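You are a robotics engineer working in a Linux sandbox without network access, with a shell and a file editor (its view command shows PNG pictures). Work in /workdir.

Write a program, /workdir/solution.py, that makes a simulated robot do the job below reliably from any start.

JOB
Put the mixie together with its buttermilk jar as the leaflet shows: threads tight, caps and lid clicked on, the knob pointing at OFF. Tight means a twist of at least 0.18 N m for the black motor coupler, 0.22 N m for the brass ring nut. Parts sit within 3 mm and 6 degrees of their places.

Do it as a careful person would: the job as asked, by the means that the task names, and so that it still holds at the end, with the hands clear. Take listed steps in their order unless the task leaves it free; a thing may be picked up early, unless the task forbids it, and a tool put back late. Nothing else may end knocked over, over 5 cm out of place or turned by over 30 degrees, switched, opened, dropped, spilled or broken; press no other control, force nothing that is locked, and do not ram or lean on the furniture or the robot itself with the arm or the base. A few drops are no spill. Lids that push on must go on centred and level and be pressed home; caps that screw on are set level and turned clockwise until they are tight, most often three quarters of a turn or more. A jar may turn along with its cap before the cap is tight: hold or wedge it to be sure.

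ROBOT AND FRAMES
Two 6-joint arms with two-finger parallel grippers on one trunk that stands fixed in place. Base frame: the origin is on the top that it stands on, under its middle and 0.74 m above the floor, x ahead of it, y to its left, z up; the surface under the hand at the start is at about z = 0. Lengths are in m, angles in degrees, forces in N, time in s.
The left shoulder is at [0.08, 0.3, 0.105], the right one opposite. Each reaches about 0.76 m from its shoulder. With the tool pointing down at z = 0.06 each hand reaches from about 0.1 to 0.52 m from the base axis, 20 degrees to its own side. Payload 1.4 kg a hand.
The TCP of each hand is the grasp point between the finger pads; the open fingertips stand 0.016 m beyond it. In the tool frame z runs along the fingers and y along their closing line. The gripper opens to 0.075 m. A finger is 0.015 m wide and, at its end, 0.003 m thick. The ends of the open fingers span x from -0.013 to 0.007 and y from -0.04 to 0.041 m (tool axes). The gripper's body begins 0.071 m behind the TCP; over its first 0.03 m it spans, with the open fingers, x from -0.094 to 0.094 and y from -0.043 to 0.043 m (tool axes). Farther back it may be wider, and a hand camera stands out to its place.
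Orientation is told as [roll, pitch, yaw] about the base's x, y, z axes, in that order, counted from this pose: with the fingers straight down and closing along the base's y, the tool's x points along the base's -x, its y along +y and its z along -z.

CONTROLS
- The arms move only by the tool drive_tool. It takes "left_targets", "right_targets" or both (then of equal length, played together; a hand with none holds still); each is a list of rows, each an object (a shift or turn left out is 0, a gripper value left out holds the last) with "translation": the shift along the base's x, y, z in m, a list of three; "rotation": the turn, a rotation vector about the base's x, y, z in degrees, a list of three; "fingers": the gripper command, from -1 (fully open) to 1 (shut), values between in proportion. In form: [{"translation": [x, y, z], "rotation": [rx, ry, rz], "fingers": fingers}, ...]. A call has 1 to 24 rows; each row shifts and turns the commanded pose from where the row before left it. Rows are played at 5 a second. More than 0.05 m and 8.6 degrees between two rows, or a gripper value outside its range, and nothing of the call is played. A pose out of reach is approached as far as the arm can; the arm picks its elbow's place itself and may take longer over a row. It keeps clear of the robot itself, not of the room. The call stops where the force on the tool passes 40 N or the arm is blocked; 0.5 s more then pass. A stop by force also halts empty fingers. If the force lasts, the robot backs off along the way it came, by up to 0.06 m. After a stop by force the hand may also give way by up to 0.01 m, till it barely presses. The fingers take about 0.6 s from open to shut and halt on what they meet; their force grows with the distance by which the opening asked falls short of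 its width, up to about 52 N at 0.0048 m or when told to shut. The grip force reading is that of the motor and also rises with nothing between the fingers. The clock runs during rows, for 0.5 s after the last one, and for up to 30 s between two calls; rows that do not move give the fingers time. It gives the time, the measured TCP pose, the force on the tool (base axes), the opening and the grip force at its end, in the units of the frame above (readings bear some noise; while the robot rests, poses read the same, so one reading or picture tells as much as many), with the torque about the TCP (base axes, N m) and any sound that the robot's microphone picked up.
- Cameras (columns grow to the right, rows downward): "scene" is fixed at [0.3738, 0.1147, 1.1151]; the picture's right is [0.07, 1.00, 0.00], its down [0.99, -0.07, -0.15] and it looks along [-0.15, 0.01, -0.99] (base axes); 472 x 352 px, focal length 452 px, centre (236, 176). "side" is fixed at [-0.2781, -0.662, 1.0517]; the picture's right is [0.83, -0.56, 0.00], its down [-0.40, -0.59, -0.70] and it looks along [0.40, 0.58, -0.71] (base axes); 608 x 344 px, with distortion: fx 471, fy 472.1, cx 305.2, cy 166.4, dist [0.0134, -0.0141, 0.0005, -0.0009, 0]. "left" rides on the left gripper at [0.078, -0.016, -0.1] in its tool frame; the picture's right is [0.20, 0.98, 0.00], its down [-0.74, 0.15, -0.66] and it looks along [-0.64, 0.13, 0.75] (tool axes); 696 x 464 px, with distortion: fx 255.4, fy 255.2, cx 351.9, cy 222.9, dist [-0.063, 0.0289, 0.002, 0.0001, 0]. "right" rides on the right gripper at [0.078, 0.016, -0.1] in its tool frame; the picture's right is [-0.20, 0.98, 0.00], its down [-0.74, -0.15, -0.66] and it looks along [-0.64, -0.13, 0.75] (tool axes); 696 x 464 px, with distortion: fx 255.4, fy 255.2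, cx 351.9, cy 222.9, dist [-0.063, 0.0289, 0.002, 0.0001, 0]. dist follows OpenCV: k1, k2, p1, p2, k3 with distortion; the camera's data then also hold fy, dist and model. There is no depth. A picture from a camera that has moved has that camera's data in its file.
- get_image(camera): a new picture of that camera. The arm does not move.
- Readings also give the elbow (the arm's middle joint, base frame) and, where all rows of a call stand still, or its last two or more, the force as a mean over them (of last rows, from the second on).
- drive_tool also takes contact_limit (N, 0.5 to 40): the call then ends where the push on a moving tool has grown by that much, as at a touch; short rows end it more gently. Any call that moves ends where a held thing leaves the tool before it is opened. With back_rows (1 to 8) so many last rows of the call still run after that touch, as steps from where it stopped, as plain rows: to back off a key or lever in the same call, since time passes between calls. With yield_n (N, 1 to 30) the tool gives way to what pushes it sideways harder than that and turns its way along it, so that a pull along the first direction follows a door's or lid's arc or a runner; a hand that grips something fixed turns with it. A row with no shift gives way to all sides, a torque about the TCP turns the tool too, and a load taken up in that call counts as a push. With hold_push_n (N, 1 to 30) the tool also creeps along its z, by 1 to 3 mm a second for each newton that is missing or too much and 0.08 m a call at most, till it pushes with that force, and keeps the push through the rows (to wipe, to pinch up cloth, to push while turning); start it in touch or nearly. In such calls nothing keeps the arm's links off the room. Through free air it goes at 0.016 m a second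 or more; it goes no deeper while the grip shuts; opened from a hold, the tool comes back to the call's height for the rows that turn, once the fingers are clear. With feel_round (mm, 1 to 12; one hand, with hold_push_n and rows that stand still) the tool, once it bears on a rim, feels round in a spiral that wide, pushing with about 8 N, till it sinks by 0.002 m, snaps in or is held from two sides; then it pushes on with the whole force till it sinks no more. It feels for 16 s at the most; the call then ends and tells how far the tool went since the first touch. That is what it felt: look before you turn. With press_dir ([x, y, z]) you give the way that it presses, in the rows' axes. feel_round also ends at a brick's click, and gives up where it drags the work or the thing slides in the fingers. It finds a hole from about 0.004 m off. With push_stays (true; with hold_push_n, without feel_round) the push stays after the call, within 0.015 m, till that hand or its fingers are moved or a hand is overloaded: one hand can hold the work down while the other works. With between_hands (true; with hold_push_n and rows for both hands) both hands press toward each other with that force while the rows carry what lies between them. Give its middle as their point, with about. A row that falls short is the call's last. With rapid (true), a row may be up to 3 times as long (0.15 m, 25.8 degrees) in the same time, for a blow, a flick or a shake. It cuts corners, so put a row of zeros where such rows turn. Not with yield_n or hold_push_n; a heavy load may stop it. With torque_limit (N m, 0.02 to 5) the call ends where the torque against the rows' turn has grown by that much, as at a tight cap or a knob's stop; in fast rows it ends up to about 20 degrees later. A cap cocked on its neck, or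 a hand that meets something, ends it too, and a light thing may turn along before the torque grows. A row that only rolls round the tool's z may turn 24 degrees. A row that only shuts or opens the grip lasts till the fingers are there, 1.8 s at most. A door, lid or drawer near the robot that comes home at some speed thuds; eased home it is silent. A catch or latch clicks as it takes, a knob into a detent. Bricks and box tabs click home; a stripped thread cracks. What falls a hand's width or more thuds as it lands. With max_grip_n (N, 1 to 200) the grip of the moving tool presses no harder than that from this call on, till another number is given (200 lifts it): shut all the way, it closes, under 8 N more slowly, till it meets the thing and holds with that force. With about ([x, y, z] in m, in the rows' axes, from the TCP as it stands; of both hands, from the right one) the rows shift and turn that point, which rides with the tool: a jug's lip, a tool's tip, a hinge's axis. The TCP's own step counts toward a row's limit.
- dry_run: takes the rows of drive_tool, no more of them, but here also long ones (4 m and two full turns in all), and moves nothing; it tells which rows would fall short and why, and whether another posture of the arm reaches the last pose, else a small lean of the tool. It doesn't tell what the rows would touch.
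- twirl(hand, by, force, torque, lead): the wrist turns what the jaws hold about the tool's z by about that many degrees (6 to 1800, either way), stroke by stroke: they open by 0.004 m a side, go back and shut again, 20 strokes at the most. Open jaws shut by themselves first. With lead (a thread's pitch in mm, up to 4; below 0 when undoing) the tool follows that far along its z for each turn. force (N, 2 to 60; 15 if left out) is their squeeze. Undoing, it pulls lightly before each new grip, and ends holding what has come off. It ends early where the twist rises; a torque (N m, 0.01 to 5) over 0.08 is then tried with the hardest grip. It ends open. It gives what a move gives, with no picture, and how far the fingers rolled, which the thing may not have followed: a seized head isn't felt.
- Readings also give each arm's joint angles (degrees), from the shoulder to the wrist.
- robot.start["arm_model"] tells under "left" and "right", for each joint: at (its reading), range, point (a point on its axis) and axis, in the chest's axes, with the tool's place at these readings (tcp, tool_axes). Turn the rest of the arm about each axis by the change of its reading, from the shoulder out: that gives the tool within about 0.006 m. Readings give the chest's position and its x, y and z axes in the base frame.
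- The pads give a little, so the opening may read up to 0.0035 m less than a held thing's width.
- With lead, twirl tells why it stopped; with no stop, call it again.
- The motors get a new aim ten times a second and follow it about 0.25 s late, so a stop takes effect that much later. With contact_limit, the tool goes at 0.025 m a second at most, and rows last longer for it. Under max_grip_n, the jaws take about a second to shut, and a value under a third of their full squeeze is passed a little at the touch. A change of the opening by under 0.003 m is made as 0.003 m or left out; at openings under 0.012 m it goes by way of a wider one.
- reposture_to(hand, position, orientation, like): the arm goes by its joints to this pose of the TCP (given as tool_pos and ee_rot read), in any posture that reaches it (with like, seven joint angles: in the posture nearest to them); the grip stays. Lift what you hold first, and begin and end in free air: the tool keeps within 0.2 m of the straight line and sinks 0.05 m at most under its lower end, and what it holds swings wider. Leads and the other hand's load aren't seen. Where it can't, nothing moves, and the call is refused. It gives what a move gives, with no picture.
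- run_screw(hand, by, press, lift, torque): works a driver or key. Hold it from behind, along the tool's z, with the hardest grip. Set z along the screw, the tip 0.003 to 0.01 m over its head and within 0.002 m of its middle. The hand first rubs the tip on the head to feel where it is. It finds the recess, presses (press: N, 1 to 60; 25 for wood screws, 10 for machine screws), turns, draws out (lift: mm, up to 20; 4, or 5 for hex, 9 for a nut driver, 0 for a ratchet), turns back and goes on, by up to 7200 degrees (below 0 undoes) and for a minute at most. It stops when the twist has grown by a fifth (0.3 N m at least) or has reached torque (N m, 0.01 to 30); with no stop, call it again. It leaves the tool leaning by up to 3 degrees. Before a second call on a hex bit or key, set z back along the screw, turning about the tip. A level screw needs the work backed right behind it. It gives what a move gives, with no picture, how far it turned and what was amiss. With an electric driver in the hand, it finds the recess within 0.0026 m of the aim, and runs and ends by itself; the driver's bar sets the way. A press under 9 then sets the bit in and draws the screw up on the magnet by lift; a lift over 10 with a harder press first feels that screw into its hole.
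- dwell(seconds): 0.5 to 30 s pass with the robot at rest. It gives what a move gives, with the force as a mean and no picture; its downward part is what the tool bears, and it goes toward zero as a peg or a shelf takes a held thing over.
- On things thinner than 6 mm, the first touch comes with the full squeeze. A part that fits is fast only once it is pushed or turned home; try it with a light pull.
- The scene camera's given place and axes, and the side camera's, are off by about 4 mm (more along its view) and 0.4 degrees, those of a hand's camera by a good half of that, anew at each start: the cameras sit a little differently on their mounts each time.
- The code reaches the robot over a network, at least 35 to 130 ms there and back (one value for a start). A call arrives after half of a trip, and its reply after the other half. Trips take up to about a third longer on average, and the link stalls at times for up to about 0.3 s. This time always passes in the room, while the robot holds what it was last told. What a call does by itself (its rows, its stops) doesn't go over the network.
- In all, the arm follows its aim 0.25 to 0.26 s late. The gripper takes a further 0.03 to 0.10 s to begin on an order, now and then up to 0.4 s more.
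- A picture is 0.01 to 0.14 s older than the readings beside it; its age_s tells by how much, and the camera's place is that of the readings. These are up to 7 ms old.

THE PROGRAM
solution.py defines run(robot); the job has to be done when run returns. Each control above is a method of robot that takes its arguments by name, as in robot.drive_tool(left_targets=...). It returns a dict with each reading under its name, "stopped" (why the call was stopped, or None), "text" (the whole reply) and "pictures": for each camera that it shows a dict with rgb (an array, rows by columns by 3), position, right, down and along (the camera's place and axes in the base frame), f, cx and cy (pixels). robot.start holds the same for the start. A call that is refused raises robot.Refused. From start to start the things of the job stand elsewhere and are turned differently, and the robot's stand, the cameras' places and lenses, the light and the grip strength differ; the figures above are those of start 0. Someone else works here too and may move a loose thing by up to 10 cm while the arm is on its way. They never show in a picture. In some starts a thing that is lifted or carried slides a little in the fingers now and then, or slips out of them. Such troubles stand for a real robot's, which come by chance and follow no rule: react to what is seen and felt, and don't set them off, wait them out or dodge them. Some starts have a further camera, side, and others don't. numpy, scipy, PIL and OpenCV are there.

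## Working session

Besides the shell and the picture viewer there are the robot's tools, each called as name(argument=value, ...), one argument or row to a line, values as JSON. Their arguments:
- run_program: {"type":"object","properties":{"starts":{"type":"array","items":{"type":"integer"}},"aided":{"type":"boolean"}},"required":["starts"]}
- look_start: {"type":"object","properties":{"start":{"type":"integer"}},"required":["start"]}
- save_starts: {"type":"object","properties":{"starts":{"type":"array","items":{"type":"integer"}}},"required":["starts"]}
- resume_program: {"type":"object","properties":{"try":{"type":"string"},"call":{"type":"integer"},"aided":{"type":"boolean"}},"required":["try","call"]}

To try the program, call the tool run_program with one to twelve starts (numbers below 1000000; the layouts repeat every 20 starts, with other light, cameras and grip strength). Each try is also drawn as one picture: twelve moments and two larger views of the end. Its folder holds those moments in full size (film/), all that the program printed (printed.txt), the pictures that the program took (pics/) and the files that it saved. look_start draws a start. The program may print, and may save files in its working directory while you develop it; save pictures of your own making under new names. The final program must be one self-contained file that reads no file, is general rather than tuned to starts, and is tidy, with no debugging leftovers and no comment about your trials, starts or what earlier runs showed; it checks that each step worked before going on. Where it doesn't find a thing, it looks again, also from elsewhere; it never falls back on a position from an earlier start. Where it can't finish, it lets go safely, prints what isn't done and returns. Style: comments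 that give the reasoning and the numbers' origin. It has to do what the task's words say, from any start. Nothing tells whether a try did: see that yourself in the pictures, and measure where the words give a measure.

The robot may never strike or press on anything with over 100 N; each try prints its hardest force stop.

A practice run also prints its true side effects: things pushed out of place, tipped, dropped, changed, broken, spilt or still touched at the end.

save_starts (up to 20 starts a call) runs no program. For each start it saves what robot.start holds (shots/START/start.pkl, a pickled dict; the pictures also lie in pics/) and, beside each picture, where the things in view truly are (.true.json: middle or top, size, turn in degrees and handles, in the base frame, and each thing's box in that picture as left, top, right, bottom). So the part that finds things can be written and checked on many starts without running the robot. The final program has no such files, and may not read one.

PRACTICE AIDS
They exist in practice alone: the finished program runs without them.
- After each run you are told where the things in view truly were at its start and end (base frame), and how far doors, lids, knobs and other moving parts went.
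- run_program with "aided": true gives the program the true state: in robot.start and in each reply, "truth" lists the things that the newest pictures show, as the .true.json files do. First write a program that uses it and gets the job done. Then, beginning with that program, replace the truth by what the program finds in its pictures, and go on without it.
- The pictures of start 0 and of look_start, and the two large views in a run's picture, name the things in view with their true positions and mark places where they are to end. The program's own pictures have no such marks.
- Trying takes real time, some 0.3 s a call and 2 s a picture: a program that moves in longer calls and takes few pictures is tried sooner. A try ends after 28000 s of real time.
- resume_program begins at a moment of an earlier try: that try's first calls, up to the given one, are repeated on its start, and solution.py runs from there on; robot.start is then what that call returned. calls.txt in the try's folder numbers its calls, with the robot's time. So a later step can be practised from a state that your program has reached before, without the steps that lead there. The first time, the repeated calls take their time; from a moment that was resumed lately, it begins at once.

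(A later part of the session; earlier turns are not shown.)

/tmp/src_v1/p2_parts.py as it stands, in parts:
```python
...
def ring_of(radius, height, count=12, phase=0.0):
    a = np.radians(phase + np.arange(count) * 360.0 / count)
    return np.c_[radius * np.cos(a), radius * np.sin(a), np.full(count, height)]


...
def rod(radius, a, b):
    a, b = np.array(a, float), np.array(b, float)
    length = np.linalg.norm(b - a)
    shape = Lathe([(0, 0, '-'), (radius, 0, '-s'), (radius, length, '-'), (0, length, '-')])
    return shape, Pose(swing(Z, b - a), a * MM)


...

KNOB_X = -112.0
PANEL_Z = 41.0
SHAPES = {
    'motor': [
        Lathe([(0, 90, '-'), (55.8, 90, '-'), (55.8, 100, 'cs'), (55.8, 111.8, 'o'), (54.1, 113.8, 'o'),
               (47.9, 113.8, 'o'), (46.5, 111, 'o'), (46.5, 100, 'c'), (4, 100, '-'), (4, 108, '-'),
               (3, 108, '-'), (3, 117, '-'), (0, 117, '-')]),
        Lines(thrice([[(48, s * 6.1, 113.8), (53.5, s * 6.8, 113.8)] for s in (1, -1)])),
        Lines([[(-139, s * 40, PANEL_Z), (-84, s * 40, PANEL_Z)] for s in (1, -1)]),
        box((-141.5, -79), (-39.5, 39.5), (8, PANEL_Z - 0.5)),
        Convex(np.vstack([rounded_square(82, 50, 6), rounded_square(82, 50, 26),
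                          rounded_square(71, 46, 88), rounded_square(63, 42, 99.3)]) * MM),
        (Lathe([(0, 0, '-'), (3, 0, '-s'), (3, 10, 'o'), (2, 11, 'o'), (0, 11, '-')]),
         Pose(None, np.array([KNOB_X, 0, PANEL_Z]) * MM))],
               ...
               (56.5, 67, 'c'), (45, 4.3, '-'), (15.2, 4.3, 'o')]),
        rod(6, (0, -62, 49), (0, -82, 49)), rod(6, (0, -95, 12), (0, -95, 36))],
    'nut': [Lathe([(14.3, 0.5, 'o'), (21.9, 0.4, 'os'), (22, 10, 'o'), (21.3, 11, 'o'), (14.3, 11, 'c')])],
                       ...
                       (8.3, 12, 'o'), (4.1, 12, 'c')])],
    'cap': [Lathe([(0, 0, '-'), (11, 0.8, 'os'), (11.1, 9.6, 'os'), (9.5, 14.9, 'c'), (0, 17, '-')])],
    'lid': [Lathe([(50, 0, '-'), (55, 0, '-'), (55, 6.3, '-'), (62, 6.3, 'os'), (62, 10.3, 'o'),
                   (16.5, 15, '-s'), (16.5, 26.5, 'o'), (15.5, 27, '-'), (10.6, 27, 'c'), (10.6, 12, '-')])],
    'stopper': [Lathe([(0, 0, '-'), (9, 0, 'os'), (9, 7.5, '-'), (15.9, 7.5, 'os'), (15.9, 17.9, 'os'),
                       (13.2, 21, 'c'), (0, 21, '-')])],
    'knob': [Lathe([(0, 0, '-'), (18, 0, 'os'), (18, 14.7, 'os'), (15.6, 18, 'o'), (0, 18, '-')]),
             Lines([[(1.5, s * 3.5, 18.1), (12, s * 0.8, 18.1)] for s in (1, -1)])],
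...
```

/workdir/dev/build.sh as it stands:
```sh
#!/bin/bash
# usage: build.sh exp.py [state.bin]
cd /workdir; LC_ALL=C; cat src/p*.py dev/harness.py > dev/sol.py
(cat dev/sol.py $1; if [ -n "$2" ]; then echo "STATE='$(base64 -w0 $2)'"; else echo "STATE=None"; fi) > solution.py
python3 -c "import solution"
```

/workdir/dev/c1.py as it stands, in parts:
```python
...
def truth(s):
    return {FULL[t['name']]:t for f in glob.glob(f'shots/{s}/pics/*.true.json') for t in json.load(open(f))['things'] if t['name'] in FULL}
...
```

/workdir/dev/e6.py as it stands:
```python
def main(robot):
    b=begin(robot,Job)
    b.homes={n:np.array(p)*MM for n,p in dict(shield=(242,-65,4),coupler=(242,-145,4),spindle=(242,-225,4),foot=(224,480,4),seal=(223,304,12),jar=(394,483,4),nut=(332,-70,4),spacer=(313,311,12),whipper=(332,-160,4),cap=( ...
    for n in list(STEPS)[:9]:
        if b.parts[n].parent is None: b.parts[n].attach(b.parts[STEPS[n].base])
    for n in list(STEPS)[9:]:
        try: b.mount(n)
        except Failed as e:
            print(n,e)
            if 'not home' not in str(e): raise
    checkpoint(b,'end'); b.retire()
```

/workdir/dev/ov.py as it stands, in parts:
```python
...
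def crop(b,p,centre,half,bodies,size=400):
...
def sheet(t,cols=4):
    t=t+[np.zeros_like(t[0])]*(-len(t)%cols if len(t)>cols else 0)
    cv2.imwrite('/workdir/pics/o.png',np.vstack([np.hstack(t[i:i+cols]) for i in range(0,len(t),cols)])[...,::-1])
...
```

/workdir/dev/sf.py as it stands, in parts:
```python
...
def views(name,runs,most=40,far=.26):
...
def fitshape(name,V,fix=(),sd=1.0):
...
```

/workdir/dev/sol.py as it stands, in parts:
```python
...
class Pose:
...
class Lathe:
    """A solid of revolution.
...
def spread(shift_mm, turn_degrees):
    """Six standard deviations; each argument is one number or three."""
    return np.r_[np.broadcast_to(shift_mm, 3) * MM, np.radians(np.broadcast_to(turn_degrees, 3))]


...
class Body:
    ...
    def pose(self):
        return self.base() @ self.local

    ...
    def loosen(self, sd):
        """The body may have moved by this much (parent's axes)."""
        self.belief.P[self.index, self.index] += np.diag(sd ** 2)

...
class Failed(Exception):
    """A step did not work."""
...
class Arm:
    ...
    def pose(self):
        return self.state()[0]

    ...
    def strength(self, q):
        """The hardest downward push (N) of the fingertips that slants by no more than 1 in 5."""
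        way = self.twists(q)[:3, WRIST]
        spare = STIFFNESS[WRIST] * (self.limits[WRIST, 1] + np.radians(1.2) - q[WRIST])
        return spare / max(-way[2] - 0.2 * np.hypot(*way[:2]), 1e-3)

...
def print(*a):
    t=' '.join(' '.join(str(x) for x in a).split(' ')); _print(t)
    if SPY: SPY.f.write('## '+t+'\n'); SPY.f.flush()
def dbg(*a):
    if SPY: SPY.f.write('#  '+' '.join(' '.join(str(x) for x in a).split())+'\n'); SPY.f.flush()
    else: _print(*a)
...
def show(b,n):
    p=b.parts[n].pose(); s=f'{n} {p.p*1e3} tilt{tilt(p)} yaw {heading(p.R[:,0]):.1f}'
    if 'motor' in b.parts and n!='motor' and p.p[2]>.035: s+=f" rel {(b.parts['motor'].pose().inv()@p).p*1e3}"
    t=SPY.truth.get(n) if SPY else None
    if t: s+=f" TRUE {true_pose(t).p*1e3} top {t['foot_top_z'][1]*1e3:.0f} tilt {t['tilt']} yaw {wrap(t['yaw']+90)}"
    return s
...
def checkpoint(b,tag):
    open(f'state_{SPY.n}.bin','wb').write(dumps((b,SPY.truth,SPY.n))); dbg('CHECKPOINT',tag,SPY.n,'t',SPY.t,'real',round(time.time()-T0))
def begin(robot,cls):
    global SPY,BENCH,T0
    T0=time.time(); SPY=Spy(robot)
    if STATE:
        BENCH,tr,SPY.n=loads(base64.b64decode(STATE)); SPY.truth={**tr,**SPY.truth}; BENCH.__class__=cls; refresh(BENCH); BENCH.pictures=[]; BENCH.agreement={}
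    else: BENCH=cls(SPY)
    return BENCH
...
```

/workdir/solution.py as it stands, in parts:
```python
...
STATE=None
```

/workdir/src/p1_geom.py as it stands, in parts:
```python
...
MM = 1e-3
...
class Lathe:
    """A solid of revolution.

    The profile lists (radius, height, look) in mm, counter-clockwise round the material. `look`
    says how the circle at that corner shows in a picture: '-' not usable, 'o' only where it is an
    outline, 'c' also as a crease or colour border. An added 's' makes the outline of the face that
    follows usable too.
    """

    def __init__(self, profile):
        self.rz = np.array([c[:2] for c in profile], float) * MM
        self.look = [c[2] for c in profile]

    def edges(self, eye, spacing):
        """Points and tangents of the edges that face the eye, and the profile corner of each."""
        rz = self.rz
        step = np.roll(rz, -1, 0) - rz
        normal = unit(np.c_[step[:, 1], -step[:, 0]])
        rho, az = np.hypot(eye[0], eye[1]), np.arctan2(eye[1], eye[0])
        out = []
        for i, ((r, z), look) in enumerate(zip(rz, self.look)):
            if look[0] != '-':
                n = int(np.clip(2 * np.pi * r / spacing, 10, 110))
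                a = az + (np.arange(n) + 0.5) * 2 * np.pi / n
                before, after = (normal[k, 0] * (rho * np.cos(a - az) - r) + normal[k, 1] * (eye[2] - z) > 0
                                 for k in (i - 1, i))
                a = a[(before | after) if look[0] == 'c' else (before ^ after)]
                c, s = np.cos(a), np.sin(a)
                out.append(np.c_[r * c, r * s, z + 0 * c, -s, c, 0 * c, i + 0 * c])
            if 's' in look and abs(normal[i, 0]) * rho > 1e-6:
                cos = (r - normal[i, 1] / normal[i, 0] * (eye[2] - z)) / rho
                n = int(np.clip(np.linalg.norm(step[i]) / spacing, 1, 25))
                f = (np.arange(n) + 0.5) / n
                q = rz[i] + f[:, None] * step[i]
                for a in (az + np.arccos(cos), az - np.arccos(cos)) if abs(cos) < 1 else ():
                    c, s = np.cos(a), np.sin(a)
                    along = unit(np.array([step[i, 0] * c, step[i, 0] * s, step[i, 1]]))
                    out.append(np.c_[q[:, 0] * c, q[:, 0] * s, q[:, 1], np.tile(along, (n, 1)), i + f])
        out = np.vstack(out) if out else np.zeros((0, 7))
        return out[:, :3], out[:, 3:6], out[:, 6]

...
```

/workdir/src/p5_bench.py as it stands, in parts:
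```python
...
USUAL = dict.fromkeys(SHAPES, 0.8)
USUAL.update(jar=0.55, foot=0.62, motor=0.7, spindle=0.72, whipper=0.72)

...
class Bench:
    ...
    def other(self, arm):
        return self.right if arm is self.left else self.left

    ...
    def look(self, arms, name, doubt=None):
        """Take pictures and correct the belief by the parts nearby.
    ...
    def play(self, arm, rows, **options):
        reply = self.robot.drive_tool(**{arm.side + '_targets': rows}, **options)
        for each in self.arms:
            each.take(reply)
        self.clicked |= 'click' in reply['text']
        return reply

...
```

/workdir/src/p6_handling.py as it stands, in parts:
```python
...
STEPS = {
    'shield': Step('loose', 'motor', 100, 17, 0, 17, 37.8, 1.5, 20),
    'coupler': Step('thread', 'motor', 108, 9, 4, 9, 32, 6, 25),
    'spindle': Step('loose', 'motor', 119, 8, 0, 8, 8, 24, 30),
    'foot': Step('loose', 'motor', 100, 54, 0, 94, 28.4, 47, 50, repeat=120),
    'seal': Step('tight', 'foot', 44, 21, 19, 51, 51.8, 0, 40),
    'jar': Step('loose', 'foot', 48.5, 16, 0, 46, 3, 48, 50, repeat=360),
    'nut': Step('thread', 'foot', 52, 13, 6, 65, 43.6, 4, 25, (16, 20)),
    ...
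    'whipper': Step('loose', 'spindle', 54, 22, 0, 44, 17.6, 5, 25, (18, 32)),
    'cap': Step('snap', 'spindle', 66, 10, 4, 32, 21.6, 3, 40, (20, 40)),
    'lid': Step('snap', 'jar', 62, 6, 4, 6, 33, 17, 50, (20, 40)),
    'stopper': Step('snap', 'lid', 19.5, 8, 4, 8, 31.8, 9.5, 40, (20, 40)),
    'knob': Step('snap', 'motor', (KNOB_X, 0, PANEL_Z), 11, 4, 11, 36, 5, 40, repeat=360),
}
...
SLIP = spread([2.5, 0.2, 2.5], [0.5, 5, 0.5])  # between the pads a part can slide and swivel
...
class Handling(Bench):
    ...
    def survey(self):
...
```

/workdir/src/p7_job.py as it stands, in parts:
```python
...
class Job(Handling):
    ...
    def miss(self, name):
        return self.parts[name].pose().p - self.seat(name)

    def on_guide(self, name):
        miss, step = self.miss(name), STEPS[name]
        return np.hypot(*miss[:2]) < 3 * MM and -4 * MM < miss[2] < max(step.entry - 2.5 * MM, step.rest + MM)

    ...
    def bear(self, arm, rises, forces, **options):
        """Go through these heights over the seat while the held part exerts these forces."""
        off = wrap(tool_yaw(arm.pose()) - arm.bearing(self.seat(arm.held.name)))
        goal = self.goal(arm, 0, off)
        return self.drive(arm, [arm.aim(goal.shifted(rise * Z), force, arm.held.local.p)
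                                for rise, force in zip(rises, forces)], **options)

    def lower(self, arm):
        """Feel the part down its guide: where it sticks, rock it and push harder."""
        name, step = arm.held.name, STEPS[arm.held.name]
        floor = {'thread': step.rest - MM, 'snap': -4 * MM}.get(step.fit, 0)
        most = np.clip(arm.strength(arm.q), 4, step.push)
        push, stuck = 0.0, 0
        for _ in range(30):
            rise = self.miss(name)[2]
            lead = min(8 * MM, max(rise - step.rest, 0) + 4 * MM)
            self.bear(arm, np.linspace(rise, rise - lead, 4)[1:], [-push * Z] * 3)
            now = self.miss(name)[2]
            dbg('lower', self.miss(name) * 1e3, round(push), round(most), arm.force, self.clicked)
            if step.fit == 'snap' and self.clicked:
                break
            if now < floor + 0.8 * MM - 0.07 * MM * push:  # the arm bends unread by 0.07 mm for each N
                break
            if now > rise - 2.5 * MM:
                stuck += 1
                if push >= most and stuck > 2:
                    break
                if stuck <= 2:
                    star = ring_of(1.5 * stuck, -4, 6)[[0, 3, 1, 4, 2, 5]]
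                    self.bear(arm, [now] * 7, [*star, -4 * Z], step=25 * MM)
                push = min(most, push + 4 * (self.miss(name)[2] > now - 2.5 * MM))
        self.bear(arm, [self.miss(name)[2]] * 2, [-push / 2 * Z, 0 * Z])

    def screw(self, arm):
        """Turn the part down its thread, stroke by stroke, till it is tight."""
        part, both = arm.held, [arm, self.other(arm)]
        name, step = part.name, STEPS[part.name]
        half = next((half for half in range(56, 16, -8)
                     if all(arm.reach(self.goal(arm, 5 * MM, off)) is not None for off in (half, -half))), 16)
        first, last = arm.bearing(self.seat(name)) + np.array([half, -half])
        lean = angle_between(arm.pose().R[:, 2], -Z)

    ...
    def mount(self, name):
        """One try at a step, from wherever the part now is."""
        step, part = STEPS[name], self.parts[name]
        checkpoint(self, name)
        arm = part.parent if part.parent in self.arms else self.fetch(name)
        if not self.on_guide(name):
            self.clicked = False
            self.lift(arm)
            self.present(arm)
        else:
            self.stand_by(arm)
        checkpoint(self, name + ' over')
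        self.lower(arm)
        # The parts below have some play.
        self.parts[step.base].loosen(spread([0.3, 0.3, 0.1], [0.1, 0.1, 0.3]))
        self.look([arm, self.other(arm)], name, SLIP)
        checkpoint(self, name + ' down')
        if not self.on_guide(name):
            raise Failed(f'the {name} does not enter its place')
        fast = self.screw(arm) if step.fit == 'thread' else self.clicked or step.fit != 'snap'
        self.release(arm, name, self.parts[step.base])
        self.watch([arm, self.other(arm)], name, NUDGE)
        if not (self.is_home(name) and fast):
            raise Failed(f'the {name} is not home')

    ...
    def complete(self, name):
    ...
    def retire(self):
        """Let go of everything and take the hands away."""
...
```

View /workdir/pics/o.png

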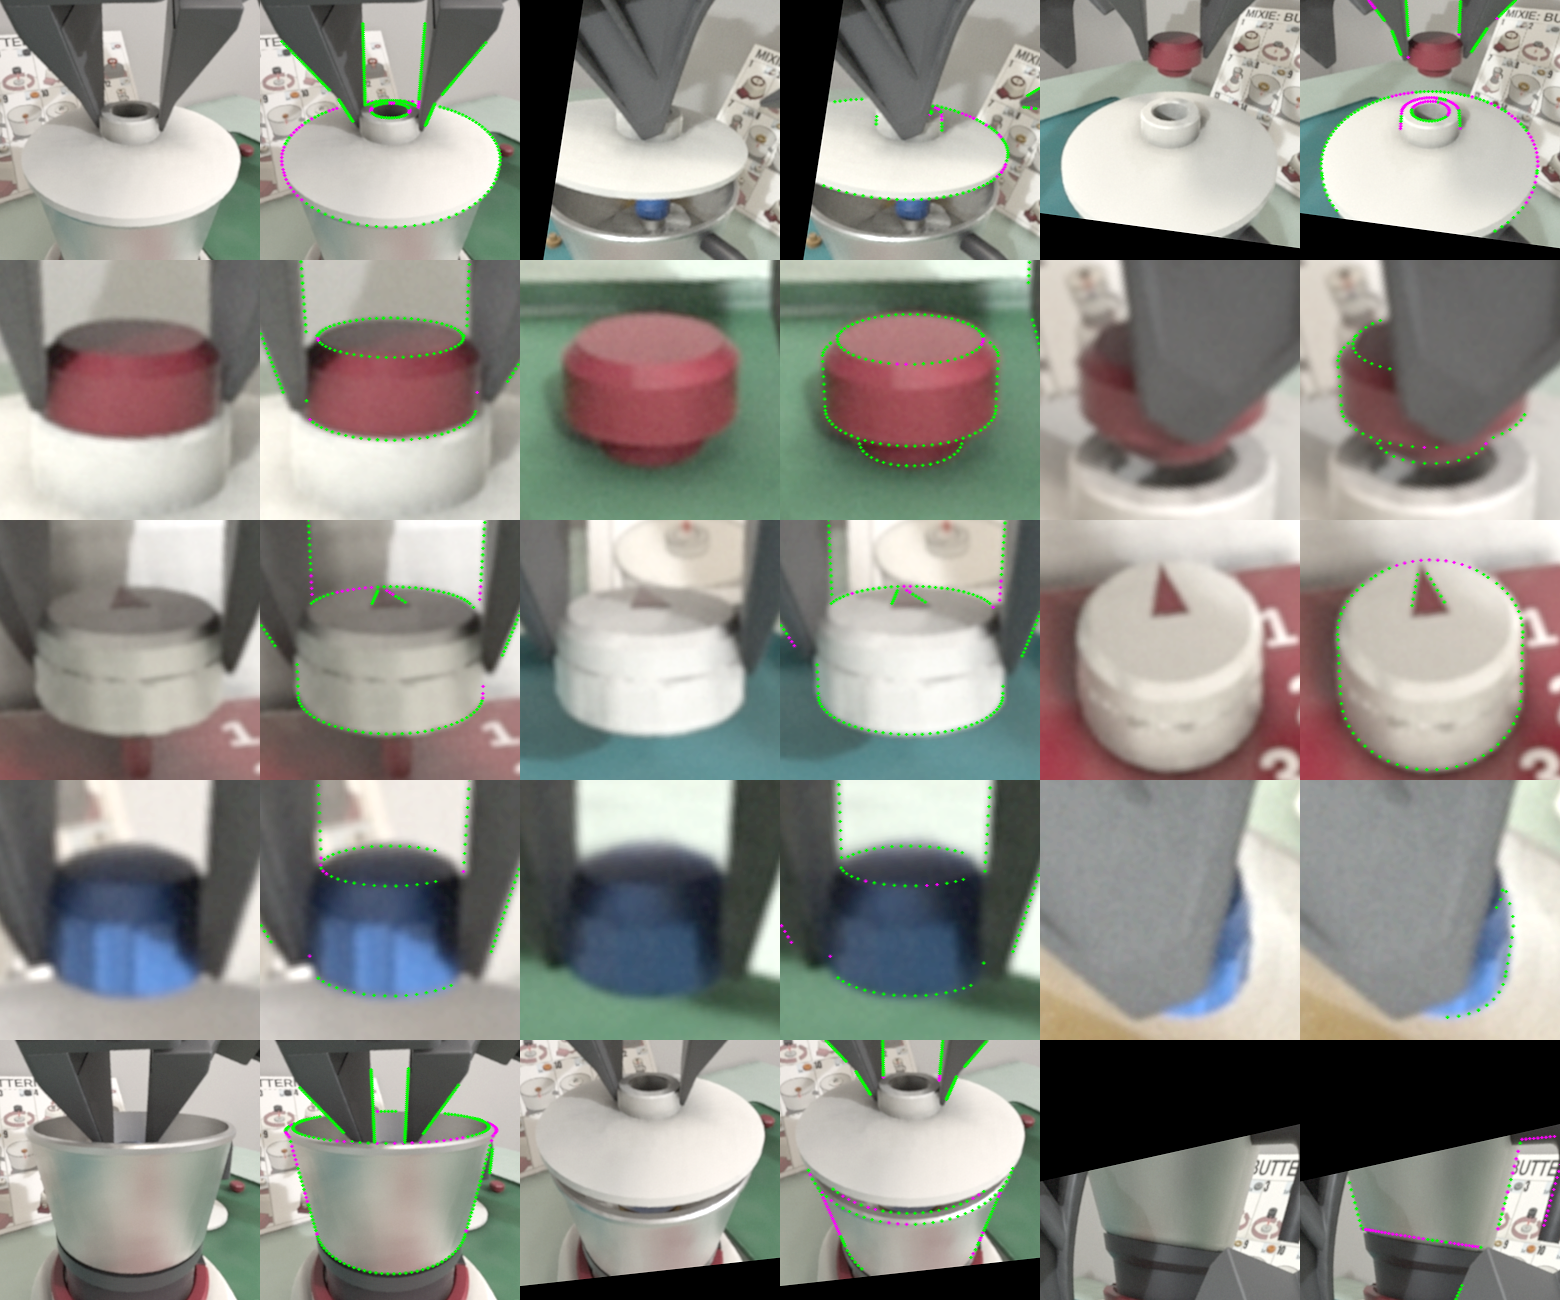

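```bash
cd /workdir; python3 - <<'E'
s=open('src/p2_parts.py').read()
s=s.replace("KNOB_X = -112.0\nPANEL_Z = 41.0","KNOB_X = -113.0\nPANEL_Z = 42.0")
s=s.replace("(46.5, 111, 'o'), (46.5, 100, 'c')","(46.8, 112, 'o'), (46.8, 100, 'c')").replace("(55.8, 111.8, 'o'), (54.1, 113.8","(55.8, 112, 'o'), (54, 113.8").replace("113.8","113.9")
s=s.replace("s * 6.1","s * 6.5").replace("s * 6.8","s * 7.4").replace("(-139, s * 40, PANEL_Z), (-84, s * 40, PANEL_Z)","(-138, s * 40.3, 41), (-84, s * 40.3, 41)").replace("(8, PANEL_Z - 0.5)","(8, 40.5)")
s=s.replace("(3, 0, '-s'), (3, 10, 'o'), (2, 11, 'o'), (0, 11, '-')","(2.8, 0, '-s'), (2.8, 9, 'o'), (1.8, 10, 'o'), (0, 10, '-')")
s=s.replace("(62, 6.3, 'os'), (62, 10.3, 'o')","(62, 6.2, 'os'), (62.1, 10.1, 'o')").replace("(55, 6.3","(55, 6.2").replace("(16.5, 15, '-s'), (16.5, 26.5, 'o'), (15.5, 27, '-'), (10.6, 27, 'c'), (10.6, 12, '-')","(18, 15, '-s'), (18, 25, 'o'), (16.3, 27, 'o'), (11.2, 27, 'c'), (10, 12, '-')")
s=s.replace("(9, 0, 'os'), (9, 7.5, '-'), (15.9, 7.5, 'os'), (15.9, 17.9, 'os')","(9.5, 0.5, 'os'), (9.5, 7.5, '-'), (15.7, 7.5, 'os'), (15.8, 17.8, 'os')").replace("(13.2, 21, 'c')","(13, 21, 'c')")
s=s.replace("(18, 0, 'os'), (18, 14.7, 'os'), (15.6, 18, 'o')","(18.2, 0.3, 'os'), (18.1, 15.3, 'os'), (15.9, 17.9, 'o')")
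s=s.replace("(11, 0.8, 'os'), (11.1, 9.6, 'os'), (9.5, 14.9, 'c')","(10.9, 1, 'os'), (11.2, 9.5, 'os'), (9.4, 15.2, 'c')")
open('src/p2_parts.py','w').write(s)
E
dev/build.sh dev/e6.py; cat > /tmp/a.py <<'E'
import sys; sys.path.insert(0,'/workdir/dev')
from sf import *
import c1
print({n:t['size'] for n,t in c1.truth(9).items()})
SHAPES['jar'][0]=Lathe([(14.9, 1.8, 'o'), (49.6, .5, 'os'), (57.3, 63.5, '-'), (59, 64.5, 'o'),(59.5, 66, 'o'), (58.8, 67.6, 'o'),(57.2,68,'o'),(56, 66.8, 'c'), (45, 4.3, '-'), (15.2, 4.3, 'o')])
V=views('jar',['016'],12)+views('jar',['017'],24)+views('jar',['018'],14)
for v in V:
    f=v['b'].parts['motor'].pose(); v['part'].local=Pose(f.R,np.r_[v['b'].parts['foot'].pose()(Z*.06)[:2],f(Z*.148)[2]])
V+=views('jar',['014'],14)
fitshape('jar',V); V=[v for v in V if 'a' in v]; T=[]
for v in V[::len(V)//6][:6]: T+=crop(v['b'],v['p'],v['part'].pose()(Z*.045),.08,[v['part']],450)[1:]
sheet(T,3)
E
python3 /tmp/a.py
```

```text
{'motor': [0.164, 0.224, 0.117], 'shield': [0.038, 0.038, 0.008], 'spindle': [0.032, 0.032, 0.076], 'foot': [0.1, 0.105, 0.065], 'seal': [0.052, 0.052, 0.005], 'jar': [0.162, 0.12, 0.068], 'spacer': [0.02, 0.02, 0.008], 'whipper': [0.054, 0.054, 0.012], 'coupler': [0.032, 0.032, 0.019], 'nut': [0.044, 0.044, 0.011], 'cap': [0.022, 0.022, 0.017], 'lid': [0.124, 0.124, 0.027], 'stopper': [0.032, 0.032, 0.021], 'knob': [0.036, 0.036, 0.018]}
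jar 50 agree 0.53 mean shift [-0.2 -0.1 -0. ]
  (14.6,3.1,o 0.88/255) (50.2,2.1,os 0.87/1216 s0.55) (60.1,66.4,o 0.52/1552) (60.7,66.1,o 0.27/2514) (60.3,66.3,o 0.43/782) (57.2,67.6,o 0.79/139) (56.6,67.7,c 0.69/3400) (15.2,4.3,o 0.93/22)
```

View /workdir/pics/o.png

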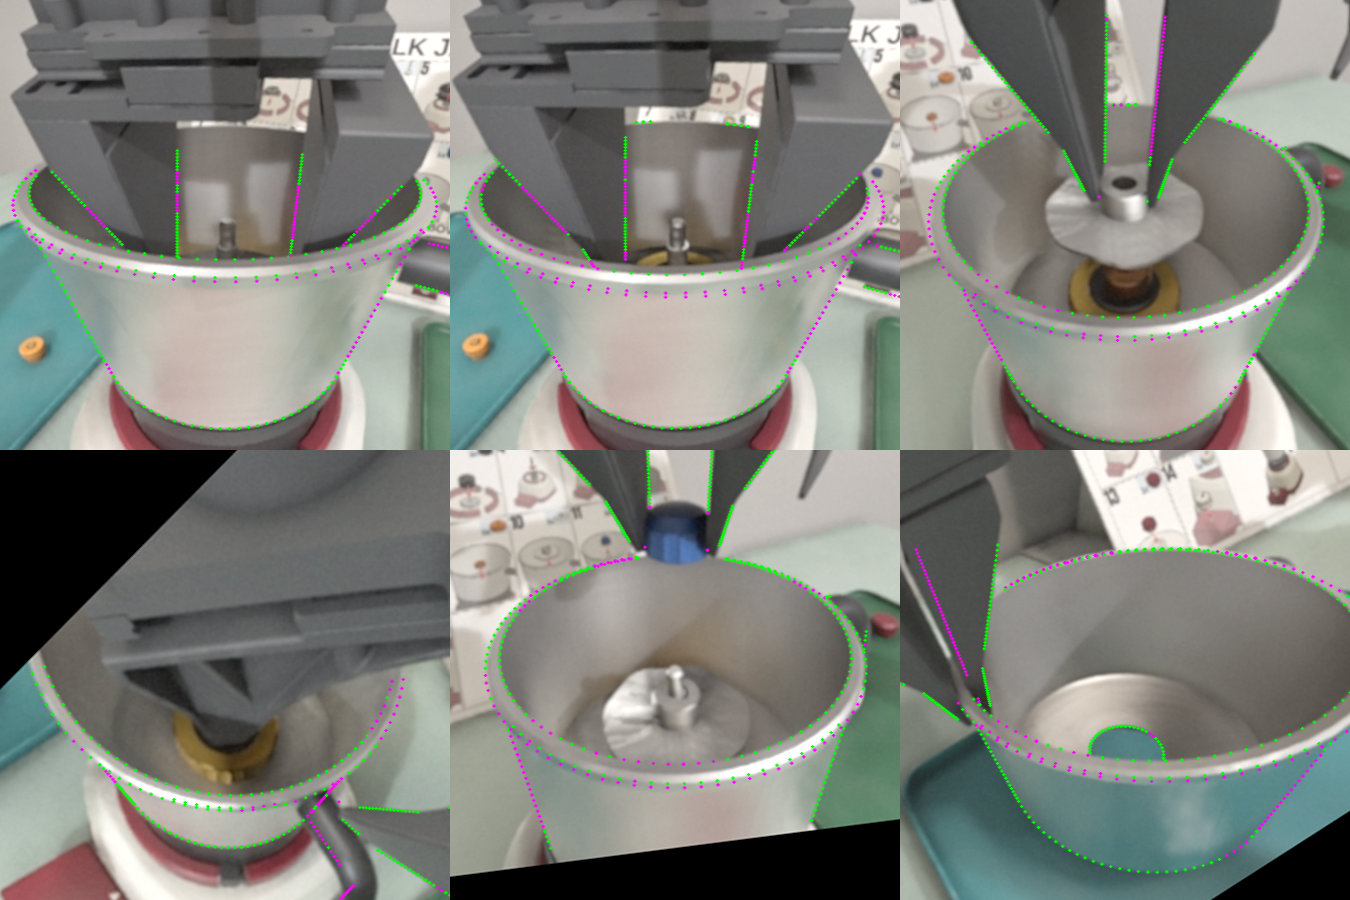

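```bash
cd /workdir; python3 - <<'E'
s=open('src/p2_parts.py').read()
a=s.index("        Lathe([(14.9, 1.8"); b=s.index("        rod(6, (0, -62")
s=s[:a]+"""        Lathe([(14.8, 2.5, 'o'), (46, 0, '-'), (50.1, 2, 'os'), (58, 64.5, '-'), (60, 66, 'f'), (59, 67.7, 'f'),
               (56.5, 67.6, 'c'), (45, 4.3, '-'), (15.2, 4.3, 'o')]),
"""+s[b:]
open('src/p2_parts.py','w').write(s)
s=open('src/p1_geom.py').read()
s=s.replace("""                a = a[(before | after) if look[0] == 'c' else (before ^ after)]
""","""                far = np.cos(a - az) < r / rho + 0.3
                a = a[{'c': before | after, 'o': before ^ after, 'f': (before ^ after) & far}[look[0]]]
""").replace("""    outline, 'c' also as a crease or colour border. An added 's' makes the outline of the face that
    follows usable too.""","""    outline, 'f' only where it is one on the far side, 'c' also as a crease or colour border. An added
    's' makes the outline of the face that follows usable too.""")
open('src/p1_geom.py','w').write(s)
s=open('src/p5_bench.py').read()
s=s.replace("self.clicked |= 'click' in reply['text']","self.clicked |= any(sound in reply['text'].partition('heard:')[2] for sound in ('snap', 'click'))")
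s=s.replace("whipper=0.72)","whipper=0.72, cap=0.72, lid=0.72)")
open('src/p5_bench.py','w').write(s)
s=open('src/p6_handling.py').read()
s=s.replace("'foot', 48.5,","'foot', 48,").replace("66, 10, 4, 32, 21.6, 3, 40,","66, 10, 2, 32, 22, 3, 45,").replace("62, 6, 4, 6, 33, 17, 50","62, 6, 2, 6, 36, 17, 50").replace("19.5, 8, 4, 8, 31.8, 9.5, 40","19.5, 8, 2, 8, 31.8, 9.5, 45").replace("11, 4, 11, 36, 5, 40","10, 2.5, 10, 36, 4, 45")
open('src/p6_handling.py','w').write(s)
s=open('src/p7_job.py').read()
a=s.index("    def lower"); b=s.index("    def screw")
s=s[:a]+'''    def lower(self, arm, push):
        """Feel the part down its guide: where it sticks, rock it and push harder. Tells the last push."""
        name, step = arm.held.name, STEPS[arm.held.name]
        floor = {'thread': step.rest, 'snap': -20 * MM}.get(step.fit, 0.8 * MM)
        most = np.clip(arm.strength(arm.q), 4, step.push)
        push, stuck = min(push, most), 0
        for _ in range(30):
            rise = self.miss(name)[2]
            lead = min(8 * MM, max(rise - step.rest, 0) + 4 * MM)
            self.bear(arm, np.linspace(rise, rise - lead, 4)[1:], [-push * Z] * 3)
            now = self.miss(name)[2]
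            dbg('lower', self.miss(name) * 1e3, round(push), round(arm.force[2]))
            # The arm and its pads give, unread, by about 0.2 mm for each N.
            if now < floor - 0.2 * MM * push or step.fit == 'snap' and self.clicked:
                break
            if now > rise - 2.5 * MM:
                stuck += 1
                # A hard push is only for a part that has found its guide.
                if stuck > 2 and push >= (most if now < step.entry - 1.5 * MM else 4):
                    break
                if stuck <= 2:
                    star = ring_of(1.5 * stuck, -4, 6)[[0, 3, 1, 4, 2, 5]]
                    self.bear(arm, [now] * 7, [*star, -4 * Z], step=25 * MM)
                push = min(most, push + 4 * (self.miss(name)[2] > now - 2.5 * MM))
        self.bear(arm, self.miss(name)[2] + np.array([0.1, 0.2]) * MM * push, [-push / 2 * Z, 0 * Z])
        return push

    def insert(self, arm):
        """Lower the part until the cameras, too, show it as far down as it goes in the hand."""
        name, step, push = arm.held.name, STEPS[arm.held.name], 0
        for _ in range(3):
            push = self.lower(arm, push) + 6
            # The parts below have some play, and the motor may give way.
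            for below in {step.base, 'motor'}:
                self.parts[below].loosen(spread([0.3, 0.3, 0.05], [0.05, 0.05, 0.3]))
            self.look([arm, self.other(arm)], name, SLIP)
            if not self.on_guide(name):
                raise Failed(f'the {name} does not enter its place')
            if step.fit != 'tight' or self.miss(name)[2] < 1.2 * MM:
                break

'''+s[b:]
a=s.index("        self.lower(arm)\n"); b=s.index("        fast = ")
s=s[:a]+"        self.insert(arm)\n        checkpoint(self, name + ' down')\n"+s[b:]
open('src/p7_job.py','w').write(s)
E
cat > dev/e7.py <<'E'
def main(robot):
    b=begin(robot,Job)
    try:
        if not STATE:
            b.survey()
            for n in b.parts: dbg('SURVEY',show(b,n))
        for n in list(STEPS)[list(STEPS).index(getattr(b,'now','shield')):]:
            b.now=n; b.complete(n)
        print('DONE'); checkpoint(b,'end')
    except Failed as e: print('GAVE UP',e)
    b.retire()
E
dev/build.sh dev/e7.py; df -h /workdir | tail -1; du -sh runs/018_start9/* | sort -h | tail -3; ls runs/018_start9/pics | wc -l; grep -c ' image ' runs/018_start9/calls.log; ls runs/018_start9/pics | head -8
```

```text
/dev/vda        252G  3.0G   79G   4% /
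2.1M	runs/018_start9/film
22M	runs/018_start9/pics
36M	runs/018_start9/looks.pkl
126
62
750_right.json
750_right.png
756_left.json
756_left.png
758_left.json
758_left.png
761_left.json
761_left.png
```

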